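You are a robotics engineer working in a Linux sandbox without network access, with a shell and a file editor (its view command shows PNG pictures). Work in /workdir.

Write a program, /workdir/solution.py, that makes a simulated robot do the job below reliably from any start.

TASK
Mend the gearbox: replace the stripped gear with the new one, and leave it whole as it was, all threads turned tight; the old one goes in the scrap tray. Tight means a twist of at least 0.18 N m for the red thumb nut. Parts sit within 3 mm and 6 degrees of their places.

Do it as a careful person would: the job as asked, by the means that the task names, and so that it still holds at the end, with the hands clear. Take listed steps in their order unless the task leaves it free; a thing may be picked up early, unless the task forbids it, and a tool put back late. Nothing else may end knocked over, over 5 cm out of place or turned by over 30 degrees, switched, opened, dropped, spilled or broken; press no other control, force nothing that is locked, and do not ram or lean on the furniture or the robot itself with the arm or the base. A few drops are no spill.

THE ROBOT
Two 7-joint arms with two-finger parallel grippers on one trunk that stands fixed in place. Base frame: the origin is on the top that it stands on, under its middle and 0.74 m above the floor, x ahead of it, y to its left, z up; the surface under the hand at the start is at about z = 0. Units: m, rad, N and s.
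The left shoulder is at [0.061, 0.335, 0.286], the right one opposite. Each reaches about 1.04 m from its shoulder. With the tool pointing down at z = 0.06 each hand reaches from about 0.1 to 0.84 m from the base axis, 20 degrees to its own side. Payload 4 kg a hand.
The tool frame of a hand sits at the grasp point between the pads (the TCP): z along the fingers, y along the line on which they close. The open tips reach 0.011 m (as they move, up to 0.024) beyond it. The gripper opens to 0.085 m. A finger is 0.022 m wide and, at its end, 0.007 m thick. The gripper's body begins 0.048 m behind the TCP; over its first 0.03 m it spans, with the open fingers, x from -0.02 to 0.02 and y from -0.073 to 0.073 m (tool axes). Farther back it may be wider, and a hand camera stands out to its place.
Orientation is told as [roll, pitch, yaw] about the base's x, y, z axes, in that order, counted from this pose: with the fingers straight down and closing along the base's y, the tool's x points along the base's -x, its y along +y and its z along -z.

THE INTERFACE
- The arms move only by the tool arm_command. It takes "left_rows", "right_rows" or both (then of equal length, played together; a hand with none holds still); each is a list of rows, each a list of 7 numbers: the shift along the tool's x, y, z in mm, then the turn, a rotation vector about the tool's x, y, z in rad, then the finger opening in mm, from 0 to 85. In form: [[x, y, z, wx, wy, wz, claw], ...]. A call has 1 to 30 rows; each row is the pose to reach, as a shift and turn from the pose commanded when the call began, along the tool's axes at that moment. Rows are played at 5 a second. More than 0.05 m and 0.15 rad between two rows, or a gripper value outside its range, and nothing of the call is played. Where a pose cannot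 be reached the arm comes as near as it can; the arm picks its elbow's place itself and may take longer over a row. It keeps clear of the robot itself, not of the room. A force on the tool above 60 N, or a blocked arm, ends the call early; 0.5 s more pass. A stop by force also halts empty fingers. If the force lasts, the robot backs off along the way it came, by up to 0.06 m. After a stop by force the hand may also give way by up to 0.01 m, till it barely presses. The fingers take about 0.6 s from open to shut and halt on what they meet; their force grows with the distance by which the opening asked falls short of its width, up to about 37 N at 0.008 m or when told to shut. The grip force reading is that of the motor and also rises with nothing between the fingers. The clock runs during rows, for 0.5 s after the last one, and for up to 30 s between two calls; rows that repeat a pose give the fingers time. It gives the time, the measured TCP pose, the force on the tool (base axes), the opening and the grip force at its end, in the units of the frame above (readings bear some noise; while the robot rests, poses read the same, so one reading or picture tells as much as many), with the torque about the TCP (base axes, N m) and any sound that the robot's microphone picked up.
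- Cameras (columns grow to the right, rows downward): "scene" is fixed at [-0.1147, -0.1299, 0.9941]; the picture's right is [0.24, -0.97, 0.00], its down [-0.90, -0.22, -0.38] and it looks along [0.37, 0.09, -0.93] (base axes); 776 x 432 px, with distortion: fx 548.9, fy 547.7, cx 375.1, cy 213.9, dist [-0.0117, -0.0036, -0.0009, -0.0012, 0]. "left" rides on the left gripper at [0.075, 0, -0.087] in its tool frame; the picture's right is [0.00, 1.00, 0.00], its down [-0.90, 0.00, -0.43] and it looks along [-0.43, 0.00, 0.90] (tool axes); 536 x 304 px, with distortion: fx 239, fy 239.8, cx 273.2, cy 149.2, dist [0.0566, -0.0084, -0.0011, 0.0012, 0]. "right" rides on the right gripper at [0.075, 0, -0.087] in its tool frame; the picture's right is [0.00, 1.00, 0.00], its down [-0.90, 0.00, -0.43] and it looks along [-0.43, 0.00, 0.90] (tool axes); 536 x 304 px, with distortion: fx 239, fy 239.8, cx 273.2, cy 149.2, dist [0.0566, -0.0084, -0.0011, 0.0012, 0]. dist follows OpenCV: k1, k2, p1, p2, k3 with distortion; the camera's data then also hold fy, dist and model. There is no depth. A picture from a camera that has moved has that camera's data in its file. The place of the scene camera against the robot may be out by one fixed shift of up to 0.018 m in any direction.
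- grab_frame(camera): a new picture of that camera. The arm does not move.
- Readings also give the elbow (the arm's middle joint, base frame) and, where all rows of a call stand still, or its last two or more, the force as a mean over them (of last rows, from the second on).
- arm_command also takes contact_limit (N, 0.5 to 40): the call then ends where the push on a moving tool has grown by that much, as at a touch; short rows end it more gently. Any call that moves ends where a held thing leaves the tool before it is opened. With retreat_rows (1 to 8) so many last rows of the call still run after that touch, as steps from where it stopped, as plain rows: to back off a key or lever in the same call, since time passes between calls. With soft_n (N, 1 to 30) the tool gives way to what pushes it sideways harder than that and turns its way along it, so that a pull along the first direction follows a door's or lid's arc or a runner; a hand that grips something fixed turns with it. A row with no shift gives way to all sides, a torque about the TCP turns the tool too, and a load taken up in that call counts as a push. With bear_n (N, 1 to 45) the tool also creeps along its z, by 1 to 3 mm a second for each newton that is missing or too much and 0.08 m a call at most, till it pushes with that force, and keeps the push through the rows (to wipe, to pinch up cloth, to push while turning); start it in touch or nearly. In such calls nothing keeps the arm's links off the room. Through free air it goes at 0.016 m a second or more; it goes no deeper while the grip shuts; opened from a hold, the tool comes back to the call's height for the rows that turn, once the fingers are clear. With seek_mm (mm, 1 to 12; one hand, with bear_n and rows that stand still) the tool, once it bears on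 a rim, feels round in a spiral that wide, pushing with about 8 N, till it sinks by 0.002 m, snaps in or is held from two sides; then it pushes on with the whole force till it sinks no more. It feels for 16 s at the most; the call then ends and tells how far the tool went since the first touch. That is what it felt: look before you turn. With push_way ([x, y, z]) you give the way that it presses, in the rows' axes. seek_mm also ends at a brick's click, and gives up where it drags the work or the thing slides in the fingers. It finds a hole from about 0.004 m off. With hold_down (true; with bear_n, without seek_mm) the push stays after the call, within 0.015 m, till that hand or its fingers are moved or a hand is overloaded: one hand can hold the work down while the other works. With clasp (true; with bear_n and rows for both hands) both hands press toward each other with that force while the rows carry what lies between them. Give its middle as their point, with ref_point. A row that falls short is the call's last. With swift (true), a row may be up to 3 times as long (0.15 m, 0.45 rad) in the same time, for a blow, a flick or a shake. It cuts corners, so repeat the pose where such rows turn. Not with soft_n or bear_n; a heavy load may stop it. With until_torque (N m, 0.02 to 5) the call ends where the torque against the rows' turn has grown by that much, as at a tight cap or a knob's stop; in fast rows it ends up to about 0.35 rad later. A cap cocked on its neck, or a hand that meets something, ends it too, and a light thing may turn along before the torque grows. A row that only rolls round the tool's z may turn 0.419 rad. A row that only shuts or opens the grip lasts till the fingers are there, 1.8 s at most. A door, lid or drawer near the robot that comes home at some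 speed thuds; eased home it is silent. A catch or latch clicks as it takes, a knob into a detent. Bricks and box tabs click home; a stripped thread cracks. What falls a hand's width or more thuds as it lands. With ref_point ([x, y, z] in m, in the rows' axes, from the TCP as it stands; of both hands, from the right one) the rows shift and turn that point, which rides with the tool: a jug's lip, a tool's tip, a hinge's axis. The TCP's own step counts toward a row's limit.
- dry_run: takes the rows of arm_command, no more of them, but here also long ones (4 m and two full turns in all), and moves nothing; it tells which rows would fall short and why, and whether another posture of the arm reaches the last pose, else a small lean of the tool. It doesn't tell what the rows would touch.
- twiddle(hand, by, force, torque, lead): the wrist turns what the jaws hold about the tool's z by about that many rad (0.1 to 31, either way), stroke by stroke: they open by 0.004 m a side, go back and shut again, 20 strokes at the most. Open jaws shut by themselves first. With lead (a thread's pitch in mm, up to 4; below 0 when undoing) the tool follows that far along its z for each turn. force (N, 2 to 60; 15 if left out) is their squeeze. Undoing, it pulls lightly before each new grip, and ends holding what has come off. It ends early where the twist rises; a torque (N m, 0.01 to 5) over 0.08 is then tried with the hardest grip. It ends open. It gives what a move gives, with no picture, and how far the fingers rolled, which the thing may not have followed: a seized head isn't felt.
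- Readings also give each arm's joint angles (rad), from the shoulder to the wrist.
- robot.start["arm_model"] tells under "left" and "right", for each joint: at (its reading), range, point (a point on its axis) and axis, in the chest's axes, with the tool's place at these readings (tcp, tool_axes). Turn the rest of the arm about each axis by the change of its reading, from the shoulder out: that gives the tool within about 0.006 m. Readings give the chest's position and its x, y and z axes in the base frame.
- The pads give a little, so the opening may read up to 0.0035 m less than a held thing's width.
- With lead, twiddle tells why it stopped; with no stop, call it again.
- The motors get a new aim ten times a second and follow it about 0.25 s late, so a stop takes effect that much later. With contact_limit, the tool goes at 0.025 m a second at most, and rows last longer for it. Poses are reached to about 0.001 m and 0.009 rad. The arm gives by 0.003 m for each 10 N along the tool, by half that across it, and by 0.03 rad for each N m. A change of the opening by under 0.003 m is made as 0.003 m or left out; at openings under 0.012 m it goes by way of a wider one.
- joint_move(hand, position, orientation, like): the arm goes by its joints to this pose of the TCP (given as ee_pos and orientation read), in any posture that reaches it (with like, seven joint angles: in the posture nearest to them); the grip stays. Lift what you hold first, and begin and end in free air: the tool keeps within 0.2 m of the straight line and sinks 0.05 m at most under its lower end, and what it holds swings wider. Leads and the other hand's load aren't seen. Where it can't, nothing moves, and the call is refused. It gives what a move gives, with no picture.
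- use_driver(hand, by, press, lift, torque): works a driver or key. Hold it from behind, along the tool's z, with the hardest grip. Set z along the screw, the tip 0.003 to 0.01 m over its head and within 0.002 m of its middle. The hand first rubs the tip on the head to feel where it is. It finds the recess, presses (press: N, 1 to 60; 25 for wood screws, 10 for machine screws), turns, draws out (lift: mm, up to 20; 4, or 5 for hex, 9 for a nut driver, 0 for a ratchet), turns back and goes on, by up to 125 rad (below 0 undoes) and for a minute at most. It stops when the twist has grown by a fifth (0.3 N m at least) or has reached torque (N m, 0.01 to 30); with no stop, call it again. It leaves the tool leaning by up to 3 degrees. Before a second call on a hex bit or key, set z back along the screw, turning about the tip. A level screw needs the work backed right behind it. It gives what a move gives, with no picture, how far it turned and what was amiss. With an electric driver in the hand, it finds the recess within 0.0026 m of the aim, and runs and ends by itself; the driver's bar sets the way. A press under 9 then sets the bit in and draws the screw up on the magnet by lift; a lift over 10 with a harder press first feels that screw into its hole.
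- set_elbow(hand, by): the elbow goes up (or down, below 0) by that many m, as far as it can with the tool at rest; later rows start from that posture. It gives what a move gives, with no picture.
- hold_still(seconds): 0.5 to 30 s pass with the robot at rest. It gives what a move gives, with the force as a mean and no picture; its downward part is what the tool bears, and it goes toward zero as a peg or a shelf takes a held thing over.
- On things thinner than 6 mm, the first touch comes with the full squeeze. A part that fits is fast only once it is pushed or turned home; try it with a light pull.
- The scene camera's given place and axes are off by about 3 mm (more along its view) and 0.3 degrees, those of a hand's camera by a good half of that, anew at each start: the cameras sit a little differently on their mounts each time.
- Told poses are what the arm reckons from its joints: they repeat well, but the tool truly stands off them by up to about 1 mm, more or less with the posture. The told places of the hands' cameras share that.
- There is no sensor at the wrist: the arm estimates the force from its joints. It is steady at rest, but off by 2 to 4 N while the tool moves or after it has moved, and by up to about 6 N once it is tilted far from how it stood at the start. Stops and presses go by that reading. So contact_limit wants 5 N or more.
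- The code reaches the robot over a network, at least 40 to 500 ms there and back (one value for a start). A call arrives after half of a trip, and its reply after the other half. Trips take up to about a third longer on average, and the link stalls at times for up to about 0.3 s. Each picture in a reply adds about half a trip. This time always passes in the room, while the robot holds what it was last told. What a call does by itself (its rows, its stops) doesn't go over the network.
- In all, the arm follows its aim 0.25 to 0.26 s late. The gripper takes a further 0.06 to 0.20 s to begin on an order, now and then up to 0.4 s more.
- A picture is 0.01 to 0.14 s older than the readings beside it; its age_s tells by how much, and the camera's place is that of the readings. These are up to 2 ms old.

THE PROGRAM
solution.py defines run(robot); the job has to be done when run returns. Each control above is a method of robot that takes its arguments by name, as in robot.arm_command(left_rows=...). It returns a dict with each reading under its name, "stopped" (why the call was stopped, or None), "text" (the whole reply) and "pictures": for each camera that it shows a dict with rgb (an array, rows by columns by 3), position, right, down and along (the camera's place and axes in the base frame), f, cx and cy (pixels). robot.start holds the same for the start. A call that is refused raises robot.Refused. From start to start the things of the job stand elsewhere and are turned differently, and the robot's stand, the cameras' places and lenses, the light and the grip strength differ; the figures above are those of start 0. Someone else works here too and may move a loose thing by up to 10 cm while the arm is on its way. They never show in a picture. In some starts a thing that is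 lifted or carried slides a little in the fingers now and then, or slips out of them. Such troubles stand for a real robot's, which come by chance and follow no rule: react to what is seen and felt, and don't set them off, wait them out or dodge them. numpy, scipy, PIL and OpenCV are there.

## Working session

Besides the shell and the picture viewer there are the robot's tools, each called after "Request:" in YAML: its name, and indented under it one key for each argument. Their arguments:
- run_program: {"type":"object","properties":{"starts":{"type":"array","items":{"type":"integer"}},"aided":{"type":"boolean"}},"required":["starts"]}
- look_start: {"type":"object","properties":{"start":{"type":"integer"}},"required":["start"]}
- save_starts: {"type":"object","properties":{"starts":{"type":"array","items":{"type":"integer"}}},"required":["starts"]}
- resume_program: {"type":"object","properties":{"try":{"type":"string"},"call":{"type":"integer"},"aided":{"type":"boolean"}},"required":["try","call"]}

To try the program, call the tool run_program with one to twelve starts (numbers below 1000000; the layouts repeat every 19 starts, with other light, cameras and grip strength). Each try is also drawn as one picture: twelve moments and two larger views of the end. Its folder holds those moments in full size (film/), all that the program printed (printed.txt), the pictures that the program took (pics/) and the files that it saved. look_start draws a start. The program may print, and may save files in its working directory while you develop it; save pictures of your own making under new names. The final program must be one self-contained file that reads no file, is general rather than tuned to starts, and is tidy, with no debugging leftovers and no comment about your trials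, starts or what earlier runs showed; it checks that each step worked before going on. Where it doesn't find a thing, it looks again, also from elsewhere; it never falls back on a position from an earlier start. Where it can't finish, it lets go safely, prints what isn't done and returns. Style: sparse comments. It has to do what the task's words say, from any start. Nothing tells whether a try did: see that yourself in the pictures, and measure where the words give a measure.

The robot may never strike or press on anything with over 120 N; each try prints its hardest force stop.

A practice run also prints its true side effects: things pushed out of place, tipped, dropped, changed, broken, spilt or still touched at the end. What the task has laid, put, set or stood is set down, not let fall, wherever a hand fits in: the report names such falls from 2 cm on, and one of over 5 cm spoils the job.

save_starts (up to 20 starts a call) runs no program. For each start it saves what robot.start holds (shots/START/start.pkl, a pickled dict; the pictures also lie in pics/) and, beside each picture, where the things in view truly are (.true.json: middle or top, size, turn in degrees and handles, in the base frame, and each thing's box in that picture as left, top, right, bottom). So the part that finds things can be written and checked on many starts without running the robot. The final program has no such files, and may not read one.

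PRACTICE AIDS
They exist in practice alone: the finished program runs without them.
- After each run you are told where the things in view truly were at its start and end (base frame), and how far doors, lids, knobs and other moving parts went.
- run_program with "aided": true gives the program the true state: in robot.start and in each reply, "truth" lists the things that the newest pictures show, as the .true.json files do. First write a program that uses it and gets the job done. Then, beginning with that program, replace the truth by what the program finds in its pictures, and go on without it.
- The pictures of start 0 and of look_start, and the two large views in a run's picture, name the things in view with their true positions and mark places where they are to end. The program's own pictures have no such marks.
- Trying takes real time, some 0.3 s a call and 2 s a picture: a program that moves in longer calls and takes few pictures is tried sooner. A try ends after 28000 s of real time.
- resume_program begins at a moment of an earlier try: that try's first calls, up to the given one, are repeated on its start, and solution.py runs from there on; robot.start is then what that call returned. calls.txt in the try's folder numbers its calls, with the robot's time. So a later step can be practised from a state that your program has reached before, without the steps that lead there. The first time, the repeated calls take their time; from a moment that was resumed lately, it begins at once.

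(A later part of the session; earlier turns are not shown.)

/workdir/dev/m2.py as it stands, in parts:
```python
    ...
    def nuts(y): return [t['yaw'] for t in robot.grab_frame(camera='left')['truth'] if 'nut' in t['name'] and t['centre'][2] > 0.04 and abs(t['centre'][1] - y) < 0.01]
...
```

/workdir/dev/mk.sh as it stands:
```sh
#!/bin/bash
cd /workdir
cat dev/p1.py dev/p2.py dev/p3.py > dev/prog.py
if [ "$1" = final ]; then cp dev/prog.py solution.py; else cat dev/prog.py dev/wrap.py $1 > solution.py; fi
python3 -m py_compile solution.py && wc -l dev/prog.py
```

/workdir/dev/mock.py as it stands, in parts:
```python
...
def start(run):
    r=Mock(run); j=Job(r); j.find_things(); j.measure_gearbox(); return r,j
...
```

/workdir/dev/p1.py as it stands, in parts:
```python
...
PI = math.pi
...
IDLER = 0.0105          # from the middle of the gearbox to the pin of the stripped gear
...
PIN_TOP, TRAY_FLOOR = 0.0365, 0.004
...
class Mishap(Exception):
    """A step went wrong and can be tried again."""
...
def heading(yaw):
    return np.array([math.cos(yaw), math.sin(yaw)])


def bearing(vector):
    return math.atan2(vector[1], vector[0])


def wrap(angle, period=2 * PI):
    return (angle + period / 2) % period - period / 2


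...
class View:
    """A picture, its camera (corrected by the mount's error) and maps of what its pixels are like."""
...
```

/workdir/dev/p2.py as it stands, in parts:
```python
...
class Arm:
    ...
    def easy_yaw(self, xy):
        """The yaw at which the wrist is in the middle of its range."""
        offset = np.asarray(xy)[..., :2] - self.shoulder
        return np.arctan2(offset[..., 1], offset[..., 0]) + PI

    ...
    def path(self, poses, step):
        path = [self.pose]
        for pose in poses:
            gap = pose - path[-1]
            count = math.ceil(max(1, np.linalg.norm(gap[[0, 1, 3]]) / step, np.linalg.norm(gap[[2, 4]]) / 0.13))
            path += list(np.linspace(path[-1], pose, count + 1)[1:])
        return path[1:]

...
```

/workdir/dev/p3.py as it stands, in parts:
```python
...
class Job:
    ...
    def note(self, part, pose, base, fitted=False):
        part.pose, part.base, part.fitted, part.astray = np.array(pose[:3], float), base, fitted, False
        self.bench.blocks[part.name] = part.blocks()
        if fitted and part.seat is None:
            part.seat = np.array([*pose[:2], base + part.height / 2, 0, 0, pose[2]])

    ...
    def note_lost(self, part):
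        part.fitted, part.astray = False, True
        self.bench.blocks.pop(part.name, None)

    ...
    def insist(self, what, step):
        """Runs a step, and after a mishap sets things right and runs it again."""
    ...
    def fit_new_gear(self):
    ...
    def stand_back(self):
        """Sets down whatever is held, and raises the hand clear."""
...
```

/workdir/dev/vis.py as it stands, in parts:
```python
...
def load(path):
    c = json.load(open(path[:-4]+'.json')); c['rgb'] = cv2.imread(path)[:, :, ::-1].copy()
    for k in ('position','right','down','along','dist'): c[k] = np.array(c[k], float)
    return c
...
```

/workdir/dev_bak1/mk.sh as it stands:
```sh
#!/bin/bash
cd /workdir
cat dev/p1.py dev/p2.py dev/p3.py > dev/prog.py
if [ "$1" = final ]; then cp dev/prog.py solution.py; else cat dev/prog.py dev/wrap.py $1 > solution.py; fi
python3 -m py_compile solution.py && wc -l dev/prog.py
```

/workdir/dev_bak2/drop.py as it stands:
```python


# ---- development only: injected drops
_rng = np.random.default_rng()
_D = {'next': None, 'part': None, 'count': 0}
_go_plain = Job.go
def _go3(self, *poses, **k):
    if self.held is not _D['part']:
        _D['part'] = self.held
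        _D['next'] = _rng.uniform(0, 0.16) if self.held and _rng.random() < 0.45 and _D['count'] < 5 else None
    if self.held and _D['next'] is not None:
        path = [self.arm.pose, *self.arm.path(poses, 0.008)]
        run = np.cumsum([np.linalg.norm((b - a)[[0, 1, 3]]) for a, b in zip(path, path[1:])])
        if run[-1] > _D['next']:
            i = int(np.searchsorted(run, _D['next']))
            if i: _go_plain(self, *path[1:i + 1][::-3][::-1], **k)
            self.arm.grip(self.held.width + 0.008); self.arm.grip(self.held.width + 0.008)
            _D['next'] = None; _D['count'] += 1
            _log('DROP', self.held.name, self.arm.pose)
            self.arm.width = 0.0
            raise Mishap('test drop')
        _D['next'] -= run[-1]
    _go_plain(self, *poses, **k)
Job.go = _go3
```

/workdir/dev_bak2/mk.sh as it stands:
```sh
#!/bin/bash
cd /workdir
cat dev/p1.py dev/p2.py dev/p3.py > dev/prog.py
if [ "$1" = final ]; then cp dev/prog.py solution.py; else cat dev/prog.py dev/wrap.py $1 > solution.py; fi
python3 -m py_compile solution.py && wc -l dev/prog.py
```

```bash
cd /workdir; cat dev/p1.py; cat dev/wrap.py; cat dev/t18.py
```

```text
"""Mends the gearbox: nuts and cover off, stripped gear to the tray, new gear in, cover and nuts on.

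A flat pose is (x, y, yaw); a hand pose is (x, y, yaw, z, tilt), the tilt being about the line on
which the fingers close; a free pose is a part's middle and a rotation vector. Units: m, rad, N.
"""
import math
from collections import namedtuple
from functools import cached_property

import cv2
import numpy as np
from scipy.optimize import least_squares
from scipy.spatial.transform import Rotation

PI = math.pi

# Sizes of the parts.
STUD = 0.068            # from the middle of the gearbox to each stud
IDLER = 0.0105          # from the middle of the gearbox to the pin of the stripped gear
NUT_SEAT, COVER_SEAT, GEAR_SEAT = 0.043, 0.012, 0.014
NUT_HEIGHT, COVER_HEIGHT, GEAR_HEIGHT = 0.015, 0.031, 0.020
PIN_TOP, TRAY_FLOOR = 0.0365, 0.004
LEAFLET_WIDTH, LEAFLET_HEIGHT, LEAFLET_LEAN, LEAFLET_DEPTH = 0.42, 0.265, 0.135, 0.195
PITCH, THREAD_TURNS = 0.001, 6

TIP = 0.024             # fingertips beyond the TCP
WRIST = 0.31            # wrist behind the TCP
CAMERA, CAMERA_TILT = (-0.075, 0, 0.087), 0.445


class Mishap(Exception):
    """A step went wrong and can be tried again."""


class Trouble(Exception):
    """The job cannot go on."""


def heading(yaw):
    return np.array([math.cos(yaw), math.sin(yaw)])


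def bearing(vector):
    return math.atan2(vector[1], vector[0])


def wrap(angle, period=2 * PI):
    return (angle + period / 2) % period - period / 2


def placed(points, poses):
    """Points (m, 3) of a thing at each of n flat poses, as (n, m, 3)."""
    poses = np.atleast_2d(poses)
    cos, sin = np.cos(poses[:, 2:3]), np.sin(poses[:, 2:3])
    x = poses[:, 0:1] + cos * points[..., 0] - sin * points[..., 1]
    y = poses[:, 1:2] + sin * points[..., 0] + cos * points[..., 1]
    return np.stack([x, y, np.broadcast_to(points[..., 2], x.shape)], axis=-1)


def posed(points, poses):
    """Points (m, 3) of a thing at each of n free poses, as (n, m, 3)."""
    poses = np.atleast_2d(poses)
    turned = Rotation.from_rotvec(poses[:, 3:]).as_matrix().reshape(-1, 3) @ points.T
    return turned.reshape(len(poses), 3, -1).transpose(0, 2, 1) + poses[:, None, :3]


def tilted(points, tilt):
    cos, sin = np.cos(tilt), np.sin(tilt)
    x, y, z = np.moveaxis(points, -1, 0)
    return np.stack(np.broadcast_arrays(cos * x + sin * z, y, cos * z - sin * x), axis=-1)


def grid(*axes):
    return np.stack(np.meshgrid(*axes, indexing='ij'), axis=-1).reshape(-1, len(axes))


def ramp(value, low, high):
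    return np.clip((value - low) / (high - low), 0, 1)


# ---------------------------------------------------------------- seeing

class View:
    """A picture, its camera (corrected by the mount's error) and maps of what its pixels are like."""
    FIELD = 1.4, 1.0

    def __init__(self, picture, mount=np.zeros(6), tint=None):
        self.picture, self.tint = picture, tint
        told = np.array([picture['right'], picture['down'], picture['along']])
        self.axes = Rotation.from_rotvec(mount[3:]).as_matrix() @ told
        self.eye = np.array(picture['position']) + mount[:3] @ told
        self.mask = np.zeros(picture['rgb'].shape[:2], np.float32)

    def project(self, points):
        p = self.picture
        k1, k2, p1, p2, k3 = p['dist']
        local = ((points - self.eye) @ self.axes.T).astype(np.float32)
        depth = np.maximum(local[..., 2], 0.005)
        x, y = [np.clip(local[..., i] / depth, -limit, limit) for i, limit in enumerate(self.FIELD)]
        r2 = x * x + y * y
        gain = 1 + r2 * (k1 + r2 * (k2 + r2 * k3))
        u = x * gain + 2 * p1 * x * y + p2 * (r2 + 2 * x * x)
        v = y * gain + 2 * p2 * x * y + p1 * (r2 + 2 * y * y)
        return (u * p['f'] + p['cx']).astype(np.float32), (v * p['fy'] + p['cy']).astype(np.float32)

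    def sample(self, feature, points):
        """The feature at points (n, m, 3); NaN outside the picture and where it is masked."""
        return cv2.remap((getattr(self, feature).T + self.mask.T).T, *self.project(points), cv2.INTER_LINEAR,
                         borderMode=cv2.BORDER_CONSTANT, borderValue=(math.nan,) * 4)

    def mask_out(self, points):
        local = (points - self.eye) @ self.axes.T
        points = points[(abs(local[:, :2]) < local[:, 2:] * self.FIELD).all(axis=1)]
        if len(points):
            pixels = np.stack(self.project(points), axis=-1).round().astype(np.int32)
            cv2.fillConvexPoly(self.mask, cv2.convexHull(pixels), math.nan)

    @cached_property
    def rgb(self):
        return cv2.GaussianBlur(self.picture['rgb'].astype(np.float32), (0, 0), 0.7) + 8

    @cached_property
    def light(self):
        return np.log(self.rgb.mean(axis=2))

    @cached_property
    def dark(self):
        return -self.light

    @cached_property
    def hue(self):
        """Log ratios of red to green and of blue to green, less those of the table if known."""
        ratios = np.log(self.rgb[..., [0, 2]] / self.rgb[..., 1:2])
        return ratios if self.tint is None else (ratios - self.tint).astype(np.float32)

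    @cached_property
    def cool(self):
        return cv2.GaussianBlur(self.hue[..., 1] - self.hue[..., 0], (0, 0), 1.0)

    @cached_property
    def red(self):
        excess = (self.rgb[..., 0] - 1.35 * self.rgb[..., 1]) / (0.6 * math.exp(np.median(self.light)))
        return np.sqrt(np.clip(excess, 0, 1.5))

    @cached_property
    def brown(self):
        near_red = ramp(cv2.dilate(self.hue[..., 0].copy(), np.ones((7, 7))), 0.5, 0.7)
        return ramp(self.hue[..., 0], 0.06, 0.18) * ramp(self.hue[..., 1], -0.6, -0.4) * (1 - near_red)

    @cached_property
    def blue(self):
        return ramp(self.cool, 0.25, 0.65)

    @cached_property
    def green(self):
        return ramp(-cv2.GaussianBlur(self.hue[..., 0], (0, 0), 1.0), 0.0, 0.07) * (1 - ramp(self.cool, 0.3, 0.45))

    @cached_property
    def yellow(self):
        return ramp(-self.hue[..., 1], 0.2, 0.55) * (1 - ramp(self.hue[..., 0], 0.25, 0.4))

    @cached_property
    def pale(self):
        bright = ramp(self.light - np.median(self.light), -0.9, -0.6)
        return (ramp(self.cool, 0.02, 0.17) * (1 - ramp(self.cool, 0.3, 0.45)) * bright).astype(np.float32)

    @cached_property
    def cream(self):
        return self.pale * (1 - ramp(cv2.GaussianBlur(self.cool, (0, 0), 1.0), 0.18, 0.24))

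    @cached_property
    def table(self):
        return 1 - ramp(np.linalg.norm(cv2.GaussianBlur(self.hue, (0, 0), 1.2), axis=2), 0.05, 0.12)


def circle(radius, z, x=0.0, count=20):
    """An outline: its points and their outward normals."""
    turn = np.linspace(0, 2 * PI, count, endpoint=False)
    normals = np.stack([np.cos(turn), np.sin(turn), 0 * turn], axis=1)
    return normals * radius + [x, 0, z], normals


def line(start, end, normal, count):
    return np.linspace(start, end, count), np.tile(np.array(normal, float), (count, 1))


def joined(*outlines):
    return tuple(np.concatenate(part) for part in zip(*outlines))


def rectangle(length, width, z, x=0.0, count=6):
    a, b = length / 2, width / 2
    return joined(*[line([x - 0.85 * a, s * b, z], [x + 0.85 * a, s * b, z], [0, s, 0], count) for s in (-1, 1)],
                  *[line([x + s * a, -0.85 * b, z], [x + s * a, 0.85 * b, z], [s, 0, 0], count) for s in (-1, 1)])


# One thing to see of a shape. value(view, put, blur) tells how well it shows at each point, put placing the points.
Cue = namedtuple('Cue', 'feature weight points value')


def edge(feature, weight, outline):
    """More of the feature inside the outline than outside it."""
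    points, normals = outline

    def value(view, put, blur):
        return view.sample(feature, put(points - blur * normals)) - view.sample(feature, put(points + blur * normals))

    return Cue(feature, weight, points, value)


def patch(feature, weight, outline):
    """The feature at the points themselves."""
    return Cue(feature, weight, outline[0], lambda view, put, blur: view.sample(feature, put(outline[0])))


def silhouette(feature, weight, outline):
    """An edge at those of a solid's points that stand out farthest as the camera sees them."""
    def value(view, put, blur):
        solids = put(outline[0])
        sight = solids.mean(axis=1) - view.eye
        across = np.cross(sight, view.axes[1])
        plane = np.stack([across, np.cross(sight, across)], axis=1)
        ways = circle(1, 0, count=16)[0][:, :2] @ (plane / np.linalg.norm(plane, axis=2, keepdims=True))
        points = np.take_along_axis(solids, (ways @ solids.transpose(0, 2, 1)).argmax(axis=2)[..., None], axis=1)
        return view.sample(feature, points - blur * ways) - view.sample(feature, points + blur * ways)

    return Cue(feature, weight, outline[0], value)


def bore(weight, z):
    """A dark hole at whichever of the axis' ends, z and -z, is nearer to the camera."""
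    ends = [edge('dark', weight, circle(0.003, end, count=10)) for end in (z, -z)]

    def value(view, put, blur):
        distance = np.linalg.norm(put(np.array([[0, 0, z], [0, 0, -z]])) - view.eye, axis=2)
        return np.where(distance[:, :1] < distance[:, 1:], *[end.value(view, put, blur) for end in ends])

    return Cue('dark', weight, ends[0].points, value)


def nut_shape(z):
    return [edge('red', 1.6, joined(circle(0.0129, z + NUT_HEIGHT, count=28), circle(0.0129, z, count=28))),
            edge('red', -1.0, circle(0.0034, z + NUT_HEIGHT, count=16))]


def gear_shape(z):
    return [edge('pale', 0.6, circle(0.016, z + 0.007)), patch('pale', 0.3, circle(0.011, z + 0.008)),
            patch('table', 0.3, circle(0.028, 0, count=12)),
            edge('dark', 0.8, circle(0.003, z + GEAR_HEIGHT, count=12))]


def bore_shape(z):
    return [edge('dark', 1.5, circle(0.003, z + GEAR_HEIGHT, count=16))]


def old_gear_shape(z):
    return [edge('brown', 0.6, circle(0.0165, z + 0.007)), patch('brown', 0.6, circle(0.0115, z + 0.008)),
            edge('dark', 0.5, circle(0.003, z + GEAR_HEIGHT, count=12))]


def cover_shape(z):
    top = z + COVER_HEIGHT
    ears = [joined(line([s * 0.079, -0.009, top], [s * 0.079, 0.009, top], [s, 0, 0], 12),
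                   *[line([s * 0.061, t * 0.013, top], [s * 0.076, t * 0.013, top], [0, t, 0], 5) for t in (-1, 1)])
            for s in (-1, 1)]
    holes = joined(*[circle(0.0038, top, s * STUD, 12) for s in (-1, 1)])
    sides = joined(*[line([-0.05, s * 0.0275, top], [0.05, s * 0.0275, top], [0, s, 0], 10) for s in (-1, 1)])
    return [edge('dark', 1.2, joined(*ears)), edge('table', -0.5, sides),
            edge('cool', -1.0, holes), edge('dark', -0.3, holes)]


def box_shape():
    nuts = joined(*[circle(0.009, NUT_SEAT + NUT_HEIGHT, s * STUD, 8) for s in (-1, 1)])
    return [patch('red', 0.5, nuts), edge('blue', 0.6, rectangle(0.194, 0.078, 0.003))]


def tray_shape():
    return [edge('yellow', 0.6, rectangle(0.11, 0.09, 0.022, count=8)),
            patch('yellow', -0.8, rectangle(0.128, 0.108, 0.016)),
            patch('yellow', 0.5, rectangle(0.08, 0.06, 0.016, count=3))]


def leaflet_shape():
    """The leaning board; its pose is the middle of its foot, with x pointing to its back."""
    half = LEAFLET_WIDTH / 2
    foot = line([0, -half, 0], [0, half, 0], [-1, 0, 0], 20)
    sides = joined(*[line([0, s * half, 0], [0.7 * LEAFLET_LEAN, s * half, 0.7 * LEAFLET_HEIGHT], [0, s, 0], 10)
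                     for s in (-1, 1)])
    face = joined(*[line([k * LEAFLET_LEAN, -0.9 * half, k * LEAFLET_HEIGHT],
                         [k * LEAFLET_LEAN, 0.9 * half, k * LEAFLET_HEIGHT], [0, 0, 0], 8) for k in (0.1, 0.4)])
    return [edge('table', -1.0, joined(foot, sides)), edge('pale', 1.0, joined(foot, sides)), patch('pale', 0.4, face)]


def rim(outline, rise):
    """The outline as an edge of a solid, its normals leaning up or down."""
    return outline[0], (outline[1] + [0, 0, rise]) / math.sqrt(2)


def wheel_form(feature, radius, face):
    """A nut or gear about its middle, as it shows in any attitude: a disc with its flat face at z = face, and a hub."""
    rims = joined(circle(radius, face, count=16), circle(radius, -0.002, count=16), circle(0.0072, -face, count=12))
    inside = joined(circle(0.7 * radius, face / 2, count=8), circle(0.005, -face / 2, count=4))
    return [silhouette(feature, 1.0, rims), patch(feature, 0.3, inside), bore(0.5, face)]


def cover_form():
    """The cover about its middle, as it shows in any attitude."""
    top = COVER_HEIGHT / 2
    plate, mouth = rim(rectangle(0.116, 0.055, top, count=5), 1), rim(rectangle(0.116, 0.055, -top, count=5), -1)
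    ears = joined(*[line([s * 0.079, -0.009, top], [s * 0.079, 0.009, top], [s, 0, 0], 4) for s in (-1, 1)],
                  *[line([s * 0.062, t * 0.013, top], [s * 0.076, t * 0.013, top], [0, t, 0], 3)
                    for s in (-1, 1) for t in (-1, 1)])
    underneath = ears[0] - [0, 0, 0.003], ears[1]
    return [edge('green', 1.0, joined(plate, mouth)), edge('dark', 1.4, joined(rim(ears, 1), rim(underneath, -1))),
            edge('dark', 0.8, mouth), patch('green', 0.2, line([-0.05, 0, top], [0.05, 0, top], [0, 0, 0], 6))]


def likeness(view, shape, poses, step, put=placed):
    """How well the shape shows at each pose, with edges taken as blurred by about step."""
    distance = np.linalg.norm(view.eye - [*poses[:, :2].mean(axis=0), shape[0].points[0, 2]])
    blur = max(step, 1.2 * distance / view.picture['f'])
    values = [cue.value(view, lambda points: put(points, poses), blur) for cue in shape]
    return sum(cue.weight * np.clip(np.nan_to_num(value), -1, 1).mean(axis=1) for cue, value in zip(shape, values))


def fit(views, shape, guess, span, turn=0.0, step=0.002, grain=0.0001, allowed=None):
    """Coarse to fine search within span and turn of the guess. Gives the pose and its best view's score."""
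    lever = max(np.linalg.norm(cue.points[:, :2], axis=1).max() for cue in shape)
    pose, reach = np.array(guess, float), np.array([*np.broadcast_to(span, 2), turn])
    while True:
        steps = np.array([step, step, step / lever])
        poses = pose + grid(*[np.arange(-n, n + 1) for n in np.ceil(reach / steps - 1e-6)]) * steps
        if allowed:
            poses = poses[allowed(poses)]
        if not len(poses):
            return pose, 0.0
        scores = np.concatenate([[likeness(view, shape, part, step) for view in views]
                                 for part in np.array_split(poses, len(poses) // 5000 + 1)], axis=1)
        best = np.argmax((scores * abs(scores)).sum(axis=0))
        pose = poses[best]
        if step <= grain:
            return pose, scores[:, best].max()
        reach = np.minimum(reach, 1.5 * steps)
        step /= 3


def hunt(views, form, leans, middle, span, settle):
    """Seeks a part in any attitude, by random guesses that climb while the worse ones are dropped.

    settle brings free poses to rest and tells how likely each is. Gives the pose and its score.
    """
    def scored(poses):
        poses, odds = settle(poses)
        points = posed(form[0].points[::5], poses)
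        sights = sum(np.isfinite(view.sample('light', points)).mean(axis=1) for view in views)
        squares = sum(np.maximum(likeness(view, form, poses, step, posed), 0) ** 2 for view in views)
        return poses, odds * np.sqrt(squares / np.maximum(sights + 0.5, 2))

    def guesses(count):
        angles = np.column_stack([random.uniform(0, 2 * PI, count), random.choice(leans, count)])
        return np.column_stack([middle[:2] + random.uniform(-1, 1, (count, 2)) * span,
                                random.uniform(0, 0.07, count), Rotation.from_euler('ZX', angles).as_rotvec()])

    random = np.random.default_rng(0)
    lever = np.linalg.norm(form[0].points, axis=1).max()
    step = 0.002 + lever / 10
    poses, scores = joined(*[scored(guesses(4000)) for _ in range(12 if np.max(span) > 0.1 else 3)])
    for count in np.geomspace(400, 2, 18).astype(int):
        tries = 3000 // count
        poses = np.repeat(poses[np.argsort(-scores)[:count]], tries, axis=0)
        nudges = step * random.normal(size=poses.shape) * random.uniform(0, 1.3, (len(poses), 1))
        nudges[::tries] = 0
        turns = Rotation.from_rotvec(nudges[:, 3:] * 1.5 / lever) * Rotation.from_rotvec(poses[:, 3:])
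        poses, scores = scored(np.column_stack([poses[:, :3] + nudges[:, :3], turns.as_rotvec()]))
        best = scores.reshape(count, tries).argmax(axis=1) + tries * np.arange(count)
        poses, scores, step = poses[best], scores[best], 0.89 * step
    return poses[np.argmax(scores)], scores.max()


def table_tint(views, outline, pose):
    hues = np.concatenate([View(view.picture).sample('hue', placed(outline[0], pose))[0] for view in views])
    return np.nanmedian(hues, axis=0)


def calibrate(sightings, places):
    """Solves for the mount's error and the nuts' places from sightings (picture, nut number, place seen)."""
    top = NUT_SEAT + NUT_HEIGHT

    def misfit(unknown):
        mount, nuts = unknown[:6], unknown[6:].reshape(2, 2)
        pixels = [np.subtract(View(picture, mount).project(np.array([*nuts[k], top])),
                              View(picture).project(np.array([*seen, top]))) for picture, k, seen in sightings]
        return np.concatenate([np.ravel(pixels) / 0.3, mount[:3] / 0.002, mount[3:] / 0.003,
                               [(np.linalg.norm(nuts[0] - nuts[1]) - 2 * STUD) / 0.0005]])

    def slope(unknown):
        return np.stack([(misfit(unknown + d) - misfit(unknown - d)) / 4e-4 for d in 2e-4 * np.eye(10)], axis=1)

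    result = least_squares(misfit, np.concatenate([np.zeros(6), np.ravel(places)]), slope, loss='soft_l1', max_nfev=30)
    return result.x[:6], result.x[6:].reshape(2, 2)


# ---- development logging only
import time as _time, pickle as _pickle
np.set_printoptions(suppress=True, precision=4, linewidth=220)
_LOG = open('log.txt', 'w')
_S = {'t': 0, 'truth': [], 'n': 0, 'elbow': -1, 'reply': None}
def _log(*a):
    print('[%d %.0f]' % (_S['n'], _S['t']), *a, file=_LOG, flush=True)
def _truth(*keys):
    return [(t['name'][:7], t['centre'], t.get('yaw'), t.get('tilt')) for t in _S['truth'] if 'centre' in t and any(k in t['name'] for k in keys)]
class _Robot:
    def __init__(s, r): s._r = r; s.start = r.start; s.Refused = r.Refused
    def __getattr__(s, name):
        f = getattr(s._r, name)
        def g(**kw):
            _S['n'] += 1
            try: d = f(**kw)
            except s.Refused as e:
                _log('REFUSED', name, e); raise
            if 'time_s' in d: _S['t'] = d['time_s']
            if name == 'grab_frame':
                _S['truth'] = d.get('truth', []); _S.setdefault('seen', []).extend(_truth('nut', 'new', 'cover', 'stripped'))
            if name == 'dry_run' and 'every row' not in d['text']: _log('dry:', d['text'][:200].replace('\n', ' | '))
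            if d.get('left_elbow', [0, 0])[1] > 0.36: _log('ELBOW', d['left_elbow'], d['left_ee_pos'], d['left_orientation'])
            if 'left_elbow' in d: _S['elbow'] = max(_S['elbow'], d['left_elbow'][1]); _S['reply'] = d
            if name == 'arm_command':
                ex = ' | '.join(l for l in d['text'].split('\n') if not l.startswith(('right_', 'chest', 'left_', 'time_s', 'truth', 'head', 'left joints', 'right joints')))
                opts = {k: v for k, v in kw.items() if not k.endswith('rows')}
                if len(kw.get('left_rows', [])) == 29 and not opts: _log('FINISH tz', d['left_ft_torque'][2], 'grip', d['left_grip_force'], d['left_orientation'][2])
                if ex or opts: _log('  cmd', opts, d['left_ee_pos'], d['left_orientation'][2], 'f', d['left_contact_force'], 'tz', d['left_ft_torque'][2], 'w', d['left_gripper_width'], ex[:130])
            return d
        return g
def _wrap(cls, name, show=None):
    f = getattr(cls, name)
    def g(self, *a, **k):
        t = _time.process_time()
        r = f(self, *a, **k)
        _log(name, *[x.part.name if isinstance(x, Hold) else getattr(x, 'name', x) for x in a if not callable(x) and (isinstance(x, Hold) or np.size(x) < 8)], '->', r if np.size(r) < 8 else '', show(self) if show else '', 'cpu %.1f' % (_time.process_time() - t))
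        return r
    setattr(cls, name, g)
_fit = fit
def fit(views, shape, guess, span, *a, **k):
    p, s = _fit(views, shape, guess, span, *a, **k)
    near = [(n, np.round((p[:2] - c[:2]) * 1000, 1).tolist(), c[2], y, tl) for n, c, y, tl in _truth('gear', 'nut', 'tray') if np.linalg.norm(p[:2] - c[:2]) < 0.009]
    _log('  fit', shape[0][0], 'z %.4f' % shape[0][2][0, 2], p, 'score %.2f' % s, 'moved', np.round((p - guess)[:2] * 1000, 1), near)
    return p, s
for _n in ('free_place', 'tray_place', 'put_down', 'set_right', 'unscrew', 'start_nut', 'slide_on', 'find_old_gear', 'search_tray'):
    _wrap(Job, _n)
_wrap(Job, 'measure_gearbox', lambda j: (j.mount * 1000, j.studs.ravel(), j.box))
_wrap(Job, 'pick', lambda j: (j.arm.pose, j.arm.width))
_wrap(Job, 'hold_over', lambda j: j.held.offset)
def _after(j):
    if 'truth' in j.robot.start: j.look(); return _truth('nut', 'new', 'cover', 'stripped')
_wrap(Job, 'tighten', _after)
_wrap(Job, 'let_go', _after)
_wrap(Arm, 'comes_up')
_wrap(Arm, 'lower')
_KEY = {'cover': 'gearbox', 'new gear': 'new gea', 'stripped gear': 'strippe'}
_hunt = Job.hunt
def _hunt2(self, part, views, middle, span, *a):
    t = _time.process_time(); p, s = _hunt(self, part, views, middle, span, *a)
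    key = _KEY.get(part.name, 'red thu'); ax = axes_of(p)
    tr = sorted([x[1:] for x in _S.get('seen', [])[-14:] if x[0] == key], key=lambda x: np.linalg.norm(p[:3] - x[0]))
    _log('HUNT', 'wide' if np.max(span) > 0.1 else 'near', part.name, p[:3], 'lean %.0f' % np.degrees(np.arccos(ax[2, 2])), 'az %.0f' % np.degrees(bearing(ax[2])), 'score %.2f' % s, 'truth', tr[:1], 'err', np.round((p[:3] - tr[0][0]) * 1000, 1) if tr else None, 'cpu %.1f' % (_time.process_time() - t))
    if 'truth' in self.robot.start:
        _S['hunts'] = _S.get('hunts', 0) + 1
        _pickle.dump(dict(part=part.name, views=[(v.picture, np.isnan(v.mask)) for v in views], mount=self.mount, tint=self.tint, middle=np.array(middle), span=span, blocks=self.bench.blocks, truth=tr[:1], pose=p, score=s, not_at=a, parts=[(x.name, x.pose, x.astray) for x in self.parts]), open('hunt%02d.pkl' % _S['hunts'], 'wb'))
    return p, s
Job.hunt = _hunt2
_ch = Job.choose_handhold
def _ch2(self, part, pose, *a):
    t = _time.process_time(); h = _ch(self, part, pose, *a); _log('HANDHOLD', part.name, h.pose, 'open %.3f' % h.opening, 'last', h.last_tilt, 'cost %.2f' % h.cost, 'failed', len(part.failed), 'cpu %.1f' % (_time.process_time() - t)); return h
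Job.choose_handhold = _ch2
_sh = Job.stray_hold
def _sh2(self, *a):
    h = _sh(self, *a); _log('STRAY_HOLD w', self.arm.width, 'offset', h.offset, 'then', h.then.pose, h.then.last_tilt); return h
Job.stray_hold = _sh2
_way = Job.travel
def _travel(self, goal):
    _S['top'] = 0; _way(self, goal); _log('travel', goal, 'top %.3f' % _S['top'], 'elbow', _S['reply']['left_elbow'], 'j', _S['reply']['left_joint angles'][4:])
Job.travel = _travel
_go = Job.go
def _go2(self, *poses, **k):
    _S['top'] = max([_S.get('top', 0)] + [p[3] for p in poses]); _go(self, *poses, **k)
Job.go = _go2
_sw = Arm.swing
def _sw2(self, *a):
    if self.twisted: _log('MISHAP untwist', self.pose, _S['reply']['left_joint angles'])
    _sw(self, *a)
Arm.swing = _sw2
_minit = Mishap.__init__
Mishap.__init__ = lambda s, *a: (_log('MISHAP', *a), _minit(s, *a))[1]
_ins = Job.insist
def _ins2(self, what, step):
    def st():
        try: return step()
        except Mishap as m: raise
        except Trouble as m: _log('TROUBLE', what, ':', m); raise
        except Exception:
            import traceback; traceback.print_exc(); _log(traceback.format_exc()); raise
    return _ins(self, what, st)
Job.insist = _ins2
_run = run
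def run(robot):
    _run(_Robot(robot))
    print('elbow y max', _S['elbow'], 'cpu %.0f' % _time.process_time())
import sys,copy,os; sys.path.insert(0,'dev')
os.environ['OMP_NUM_THREADS']='1'; os.environ['OPENBLAS_NUM_THREADS']='1'
from mock import *
cv2.setNumThreads(1)
RUNS='039_start0 038_start1 041_start2 041_start3 033_start4 042_start5 041_start6 042_start7 039_start8 041_start9 039_start10 042_start11 044_start202 042_start13 042_start14 043_start205 038_start16 041_start17 042_start18'.split()
def prepared(run):
    r,j=start('runs/'+run)
    place=j.free_place(j.cover.hold(0,0.009)); j.bench.blocks['kept free']=[block(place,0.16,0.09,COVER_HEIGHT)]
    for nut in j.nuts:
        del j.bench.blocks[nut.name]; j.note(nut,j.free_place(nut.hold()),0.0)
    del j.bench.blocks['kept free']; del j.bench.blocks['cover']
    j.note(j.cover,j.free_place(j.cover.hold(0,0.009)),0.0)
    return r,j
def check(j,part,xy):
    home=part.pose.copy(); place=np.array([*xy,home[2]])
    if xy[0]<-0.055 or j.bench.floor(place[None],part.underside(),0.01,(part.name,))[0]>0: return None
    j.note(part,place,0.0)
    top=part.height; n=0
    offsets = grid(*[np.linspace(-0.2, 0.2, 11)] * 2, np.linspace(-0.6, 0.6, 5), [0, 0.04], [0])
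    for yaw in j.arm.easy_yaw(part.pose) + np.array([-1.6, 0, 1.6]):
        poses = offsets + [*part.pose[:2], yaw, top + 0.05 + part.length / 3, 0]
        poses[:, 3] = np.maximum(j.bench.floor(poses, hand_body(0.085), 0.012) + 0.01, poses[:, 3])
        n+=(j.arm.reaches(poses) & (poses[:, 3] < 0.35) & in_view([*part.pose[:2], top / 2], poses)).any()
    j.cheapest=lambda poses,cost: int(np.argmin(cost)) if np.isfinite(cost.min()) else None
    try:
        pose,hold=j.choose_grip(part,None); room=j.bench.room(pose[None],hand_body(part.opening),(part.name,))[0]; res=(n,room,pose[4])
    except Trouble: res=(n,-1,0)
    j.note(part,home,0.0)
    return res
def one(k):
    r,j=prepared(RUNS[k]); out=[]
    for part in [j.new_gear,j.cover,*j.nuts]:
        bad=[];count=0;steep=0
        for d in 0.05,0.09:
            for a in np.arange(12)*PI/6:
                xy=part.pose[:2]+d*heading(a); res=check(j,part,xy)
                if res is None: continue
                count+=1; steep+=abs(res[2])>0.45
                if res[0]<2 or res[1]<=0: bad.append('(%.2f,%.2f) v%d r%g t%.2f'%(*xy,*res))
        out.append('%2d %-10s at %s free %d steep %d bad %d %s'%(k,part.name,part.pose[:2],count,steep,len(bad),' '.join(bad)))
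    return '\n'.join(out)
if __name__=='__main__':
    from multiprocessing import Pool
    with Pool(2) as p:
        for t in p.imap(one,[int(a) for a in sys.argv[1:]] or range(19)): print(t,flush=True)
```

```bash
cd /workdir; ls runs | tail -20; grep -v '  cmd' runs/043_start202/log.txt | tail -60 | cut -c1-230; sed -n 205,235p runs/043_start202/calls.txt | cut -c1-150; cat dev/drop.py; cat /tmp/odds.py
```

```text
041_start3
041_start6
041_start9
042_start11
042_start13
042_start14
042_start18
042_start5
042_start7
043_start200
043_start201
043_start202
043_start203
043_start204
043_start205
043_start206
043_start207
043_start208
043_start209
044_start202
205 480.2 s arm_command
206 481.8 s arm_command
207 483.3 s arm_command
208 484.6 s arm_command
209 485.1 s grab_frame
210 487.9 s arm_command
211 490.0 s arm_command
212 490.4 s grab_frame
213 493.1 s arm_command
214 493.5 s grab_frame
215 495.7 s arm_command
216 496.1 s grab_frame
217 503.8 s dry_run
218 509.5 s arm_command
219 511.7 s arm_command
220 512.1 s grab_frame
221 512.9 s dry_run
222 518.3 s arm_command
223 518.9 s grab_frame
224 519.5 s dry_run
225 522.7 s arm_command
226 523.1 s grab_frame
227 527.8 s arm_command
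228 530.2 s arm_command
229 530.6 s grab_frame
230 533.5 s arm_command
231 533.9 s grab_frame
232 537.1 s arm_command
233 537.5 s grab_frame
234 540.7 s arm_command
235 541.2 s grab_frame


# ---- development only: injected drops
_FAR = 0.16
_rng = np.random.default_rng()
_D = {'next': None, 'part': None, 'count': 0}
_ODDS, _MOST = {'first nut': 0.3, 'second nut': 0.3, 'cover': 0.4, 'new gear': 0.5, 'stripped gear': 0.5}, 4
_go_plain = Job.go
def _go3(self, *poses, **k):
    if (self.held and self.held.part) is not _D['part']:
        _D['part'] = self.held and self.held.part
        _D['next'] = _rng.uniform(0, _FAR) if self.held and _rng.random() < (0.1 if self.held.part.astray else _ODDS.get(self.held.part.name, 0)) and _D['count'] < _MOST else None
    if self.held and _D['next'] is not None:
        path = [self.arm.pose, *self.arm.path(poses, 0.008)]
        run = np.cumsum([np.linalg.norm((b - a)[[0, 1, 3]]) for a, b in zip(path, path[1:])])
        if run[-1] > _D['next']:
            i = int(np.searchsorted(run, _D['next']))
            if i: _go_plain(self, *path[1:i + 1][::-3][::-1], **k)
            self.arm.grip(self.held.opening); self.arm.grip(self.held.opening)
            _D['next'] = None; _D['count'] += 1
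            _log('DROP', self.held.part.name, self.arm.pose)
            self.arm.width = -1.0
            raise Mishap('test drop')
        _D['next'] -= run[-1]
    _go_plain(self, *poses, **k)
Job.go = _go3
_ODDS, _MOST = {'first nut': 0.2, 'second nut': 0.2, 'cover': 0.6, 'new gear': 0.4, 'stripped gear': 0.8}, 4
_FAR = 0.04grep: runs/043_start202/log.txt: No such file or directory
```

```bash
cd /workdir; cat runs/043_start202/printed.txt; sed -n 150,210p runs/043_start202/calls.txt | tr '\n' ';'; ls runs/043_start202 runs/043_start202/pics | head -120 | tr '\n' ' '; grep -v '  cmd' runs/044_start202/log.txt | grep -E 'measure|let_go|find_old|put_down|free_place' | cut -c1-250
```

```text
the new gear is not where it was; trying again
Stopped: there is no room to look at the new gear. Not done: fitting the new gear, putting the cover on, tightening the first nut, tightening the second nut.
150 355.5 s arm_command;151 357.2 s arm_command;152 358.4 s arm_command;153 362.0 s arm_command;154 363.1 s arm_command;155 364.9 s arm_command;156 368.2 s arm_command;157 369.8 s arm_command;158 371.5 s arm_command;159 372.3 s dry_run;160 373.6 s arm_command;161 377.6 s arm_command;162 382.3 s arm_command;163 384.3 s arm_command;164 386.1 s arm_command;165 386.8 s dry_run;166 390.4 s arm_command;167 394.3 s arm_command;168 396.6 s arm_command;169 399.2 s arm_command;170 400.1 s dry_run;171 402.1 s arm_command;172 407.4 s arm_command;173 412.4 s arm_command;174 414.9 s set_elbow;175 420.1 s arm_command;176 421.6 s arm_command;177 423.4 s arm_command;178 429.1 s arm_command;179 434.6 s arm_command;180 435.8 s arm_command;181 436.3 s grab_frame;182 436.9 s dry_run;183 439.4 s arm_command;184 443.5 s arm_command;185 445.3 s arm_command;186 447.6 s arm_command;187 448.3 s dry_run;188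 449.7 s arm_command;189 455.1 s arm_command;190 456.4 s arm_command;191 457.0 s grab_frame;192 458.9 s arm_command;193 463.4 s arm_command;194 465.1 s arm_command;195 466.8 s arm_command;196 468.1 s arm_command;197 468.6 s grab_frame;198 469.4 s grab_frame;199 470.6 s dry_run;200 472.5 s arm_command;201 474.0 s arm_command;202 475.6 s arm_command;203 477.2 s arm_command;204 478.7 s arm_command;205 480.2 s arm_command;206 481.8 s arm_command;207 483.3 s arm_command;208 484.6 s arm_command;209 485.1 s grab_frame;210 487.9 s arm_command;runs/043_start202: calls.txt film film.png pics printed.txt solution.py  runs/043_start202/pics: 000_left.json 000_left.png 000_right.json 000_right.png 000_scene.json 000_scene.png 010_left.json 010_left.png 013_left.json 013_left.png 015_left.json 015_left.png 018_left.json 018_left.png 020_left.json 020_left.png 023_left.json 023_left.png 026_left.json 026_left.png 028_left.json 028_left.png 033_left.json 033_left.png 220_left.json 220_left.png 230_left.json 230_left.png 237_left.json 237_left.png 238_left.json 238_left.png 250_left.json 250_left.png 253_left.json 253_left.png 255_left.json 255_left.png 257_left.json 257_left.png 262_left.json 262_left.png 265_left.json 265_left.png 268_left.json 268_left.png 271_left.json 271_left.png 273_left.json 273_left.png 276_left.json 276_left.png 278_left.json 278_left.png 280_left.json 280_left.png 286_left.json 286_left.png 291_left.json 291_left.png 295_left.json 295_left.png 302_left.json 302_left.png 305_left.json 305_left.png 308_left.json 308_left.png 321_left.json 321_left.png 324_left.json 324_left.png 328_left.json 328_left.png 331_left.json 331_left.png 333_left.json 333_left.png 335_left.json 335_left.png 341_left.json 341_left.png 344_left.json 344_left.png 348_left.json 348_left.png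 351_left.json 351_left.png 353_left.json 353_left.png 355_left.json 355_left.png 358_left.json 358_left.png 360_left.json 360_left.png 365_left.json 365_left.png 369_left.json 369_left.png 373_left.json 373_left.png [25 62] measure_gearbox -> None (array([ 1.5768,  1.4224,  0.2251,  0.3703, -2.1628,  0.2421]), array([ 0.1395,  0.0225,  0.1396, -0.1134]), array([ 0.1395, -0.0454,  1.5716])) cpu 1.0
[26 62] free_place cover -> [0.28   0.17   2.8798]  cpu 0.3
[89 205] free_place first nut -> [ 0.13   -0.175   1.5708]  cpu 0.3
[96 223] let_go first nut [ 0.13   -0.175   1.5708] 0.0 -> None [('gearbox', [0.14, -0.045, 0.028], -90.0, 0), ('red thu', [0.131, -0.175, 0.008], -106.0, 0), ('red thu', [0.14, -0.113, 0.05], -90.0, 0), ('strippe', [0.14, -0.034, 0.024], -90.0, 0)] 
[96 223] put_down [ 0.13   -0.175   1.5708] 0.0 -> None  cpu 0.2
[159 372] free_place second nut -> [ 0.145  -0.22    1.8326]  cpu 0.3
[165 387] let_go second nut [ 0.145  -0.22    1.8326] 0.0 -> None [('gearbox', [0.14, -0.045, 0.028], -90.0, 0), ('red thu', [0.131, -0.175, 0.008], -106.0, 0), ('red thu', [0.146, -0.22, 0.008], -87.0, 0), ('strippe', [0.14, -0.034, 0.024], -90.0, 0
[165 387] put_down [ 0.145  -0.22    1.8326] 0.0 -> None  cpu 0.2
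[171 401] free_place cover -> [0.28   0.17   3.1416]  cpu 0.3
[179 425] let_go cover [0.28   0.17   3.1416] 0.0 -> None [('gearbox', [0.28, 0.17, 0.016], 0.0, 0), ('red thu', [0.131, -0.175, 0.008], -106.0, 0), ('red thu', [0.146, -0.22, 0.008], -87.0, 0), ('strippe', [0.14, -0.034, 0.024], -90.0, 0)] cpu 0.0
[179 425] put_down [0.28   0.17   3.1416] 0.0 -> None  cpu 0.2
[183 438] find_old_gear -> None  cpu 0.2
[198 469] let_go stripped gear [ 0.0007 -0.1547  1.4502] 0.004 -> None [('gearbox', [0.28, 0.17, 0.016], 0.0, 0), ('red thu', [0.131, -0.175, 0.008], -106.0, 0), ('red thu', [0.146, -0.22, 0.008], -87.0, 0), ('strippe', [0.001, -0.155, 0.014], -123.0
[198 469] put_down [ 0.0007 -0.1547  1.4502] 0.004 -> None  cpu 0.0
[216 495] free_place new gear -> [0.325  0.245  2.8798]  cpu 0.2
[229 518] let_go new gear [0.325  0.245  2.8798] 0.0 -> None [('new gea', [0.324, 0.245, 0.01], 177.0, 0), ('gearbox', [0.28, 0.17, 0.016], 0.0, 0), ('red thu', [0.131, -0.175, 0.008], -106.0, 0), ('red thu', [0.146, -0.22, 0.008], -87.0, 0), ('strip
[229 518] put_down [0.325  0.245  2.8798] 0.0 -> None  cpu 0.2
[246 552] let_go new gear [np.float64(0.13951999744167295), np.float64(-0.034937643219778707), 0] 0.014 -> None [('new gea', [0.14, -0.035, 0.024], 137.0, 0), ('gearbox', [0.28, 0.17, 0.016], 0.0, 0), ('red thu', [0.131, -0.175, 0.008], -106.0, 0), (
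[268 603] let_go cover [ 0.1395 -0.0454  1.5716] 0.012 -> None [('new gea', [0.14, -0.035, 0.024], 137.0, 0), ('gearbox', [0.14, -0.046, 0.028], -90.0, 0), ('red thu', [0.131, -0.175, 0.008], -106.0, 0), ('red thu', [0.146, -0.22, 0.008], -87.0, 0), 
[360 830] let_go first nut [np.float64(0.13947148782352164), np.float64(0.02249873113615865), 0] 0.043 -> None [('new gea', [0.14, -0.035, 0.024], 137.0, 0), ('gearbox', [0.14, -0.046, 0.028], -90.0, 0), ('red thu', [0.14, 0.023, 0.051], -65.0, 0), (
[462 1077] let_go second nut [np.float64(0.1395862432353624), np.float64(-0.11337401008590704), 0] 0.043 -> None [('new gea', [0.14, -0.035, 0.024], 137.0, 0), ('gearbox', [0.14, -0.046, 0.027], -90.0, 0), ('red thu', [0.14, 0.023, 0.05], -65.0, 0), 
```

```bash
cd /workdir; cat > /tmp/mkstate.py <<'E'
import sys,pickle; sys.path.insert(0,'dev')
from mock import *
r,j=start('runs/043_start202')
j.note(j.nuts[0],[0.131,-0.175,0],0.0); j.note(j.nuts[1],[0.145,-0.219,0],0.0)
j.note(j.cover,[0.288,0.179,PI],0.0); j.note(j.old_gear,[0.0007,-0.1547,0],TRAY_FLOOR)
print(j.box,j.tray,j.new_gear.pose,j.mount)
pickle.dump(dict(blocks=j.bench.blocks,mount=j.mount,tint=j.tint,box=j.box,studs=j.studs,tray=j.tray,leaflet=j.leaflet,pics=[v.picture for v in j.views],parts=[(p.pose,p.base,p.seat) for p in j.parts]),open('/workdir/dev/state202.pkl','wb'))
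E
python3 /tmp/mkstate.py
cat > dev/res2.py <<'E'


def _run(robot):
    d = _pickle.load(open('/workdir/dev/state202.pkl', 'rb'))
    j = job = Job(robot)
    j.bench.blocks, j.mount, j.tint, j.box, j.studs, j.tray, j.leaflet = [d[k] for k in 'blocks mount tint box studs tray leaflet'.split()]
    j.views = [View(p, tint=j.tint) for p in d['pics']]
    for p, (pose, base, seat) in zip(j.parts, d['parts']): p.pose, p.base, p.seat = pose, base, seat
    j.pin = j.box[:2] + IDLER * heading(j.box[2])
    a = j.arm; easy = a.easy_yaw(a.at); a.yaw = easy + wrap(bearing(-a.axes[:, 0]) - easy)
    a.tilt = round(math.asin(a.axes[2, 0]) / 0.065) * 0.065
    j.note_lost(j.new_gear)
    def step():
        if j.new_gear.astray: raise Mishap('resumed')
        j.fit_new_gear()
    try: j.insist('test', step); j.insist('cover', j.put_cover_on); print('done')
    except Exception as error: print('FAILED', repr(error))
    j.stand_back()
E
dev/mk.sh dev/res2.py
```

```text
[ 0.139 -0.045  1.572] [ 0.001 -0.155  0.897] [0.07  0.172 0.   ] [ 0.002  0.002  0.001 -0.    -0.001  0.002]
1544 dev/prog.py
```

Request:
resume_program:
  try: "043_start202"
  call: 209
  aided: true

```text
start 202: the program ran to its end; ended at 661 s after 89 calls; force stops 0; side effects: none; picture: runs/045_start202/film.png
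truly, at the start (base frame, m): steel pinion middle [0.14, -0.007, 0.024], turned -77.0 degrees; drive gear middle [0.14, -0.072, 0.024], turned -84.0 degrees; gearbox cover middle [0.14, -0.045, 0.028], turned -90.0 degrees; red thumb nut middle [0.14, 0.023, 0.05], turned -90.0 degrees; red thumb nut middle [0.14, -0.113, 0.05], turned -90.0 degrees; stripped gear middle [0.14, -0.034, 0.024], turned -90.0 degrees; scrap tray top [-0.003, -0.153, 0.004], turned -128.0 degrees; leaflet middle [0.304, -0.137, 0.133], turned -88.0 degrees
truly, at the end (base frame, m): steel pinion middle [0.14, -0.007, 0.024], turned -84.0 degrees; drive gear middle [0.14, -0.073, 0.024], turned -89.0 degrees; new gear middle [0.14, -0.035, 0.024], turned 145.0 degrees; gearbox cover middle [0.14, -0.045, 0.028], turned -90.0 degrees; red thumb nut middle [0.131, -0.175, 0.008], turned -105.0 degrees; red thumb nut middle [0.145, -0.219, 0.008], turned -81.0 degrees; stripped gear middle [0.001, -0.155, 0.014], turned -119.0 degrees; scrap tray top [-0.003, -0.153, 0.004], turned -128.0 degrees; leaflet middle [0.304, -0.137, 0.133], turned -88.0 degrees; red card box lid middle [0.24, -0.655, 0.002], turned to -0.0 degrees (shut 90.0, open 0.0); red card box right lid wing middle [0.242, -0.752, 0.002], turned to 0.0 degrees (shut 90.0, open 0.0); leaflet middle [0.474, -0.655, 0.133], turned -90.0 degrees; red card box back wall middle [0.163, -0.655, 0.002], turned to -0.0 degrees (shut 90.0, open 0.0); red card box right back ear middle [0.162, -0.762, 0.002], turned to 0.0 degrees (shut 90.0, open 0.0); red card box lid flap middle [0.312, -0.655, 0.002], turned to 0.0 degrees (shut 90.0, open 0.0); red card box left lid wing middle [0.242, -0.558, 0.002], turned to 0.0 degrees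 (shut 90.0, open 0.0)
truly, parts that move: red card box left lid wing turns from 90 (shut) to 0 (open) degrees: 0 at the start, 0 to 0 on the way, 0 at the end; red card box lid turns from 90 (shut) to 0 (open) degrees: -0 at the start, -0 to -0 on the way, -0 at the end; red card box right lid wing turns from 90 (shut) to 0 (open) degrees: 0 at the start, 0 to 0 on the way, 0 at the end; red card box back wall turns from 90 (shut) to 0 (open) degrees: -0 at the start, -0 to -0 on the way, -0 at the end; red card box right back ear turns from 90 (shut) to 0 (open) degrees: 0 at the start, 0 to 0 on the way, 0 at the end; red card box lid flap turns from 90 (shut) to 0 (open) degrees: 0 at the start, 0 to 0 on the way, 0 at the end
resumed; trying again
done
elbow y max 0.3481 cpu 11
```

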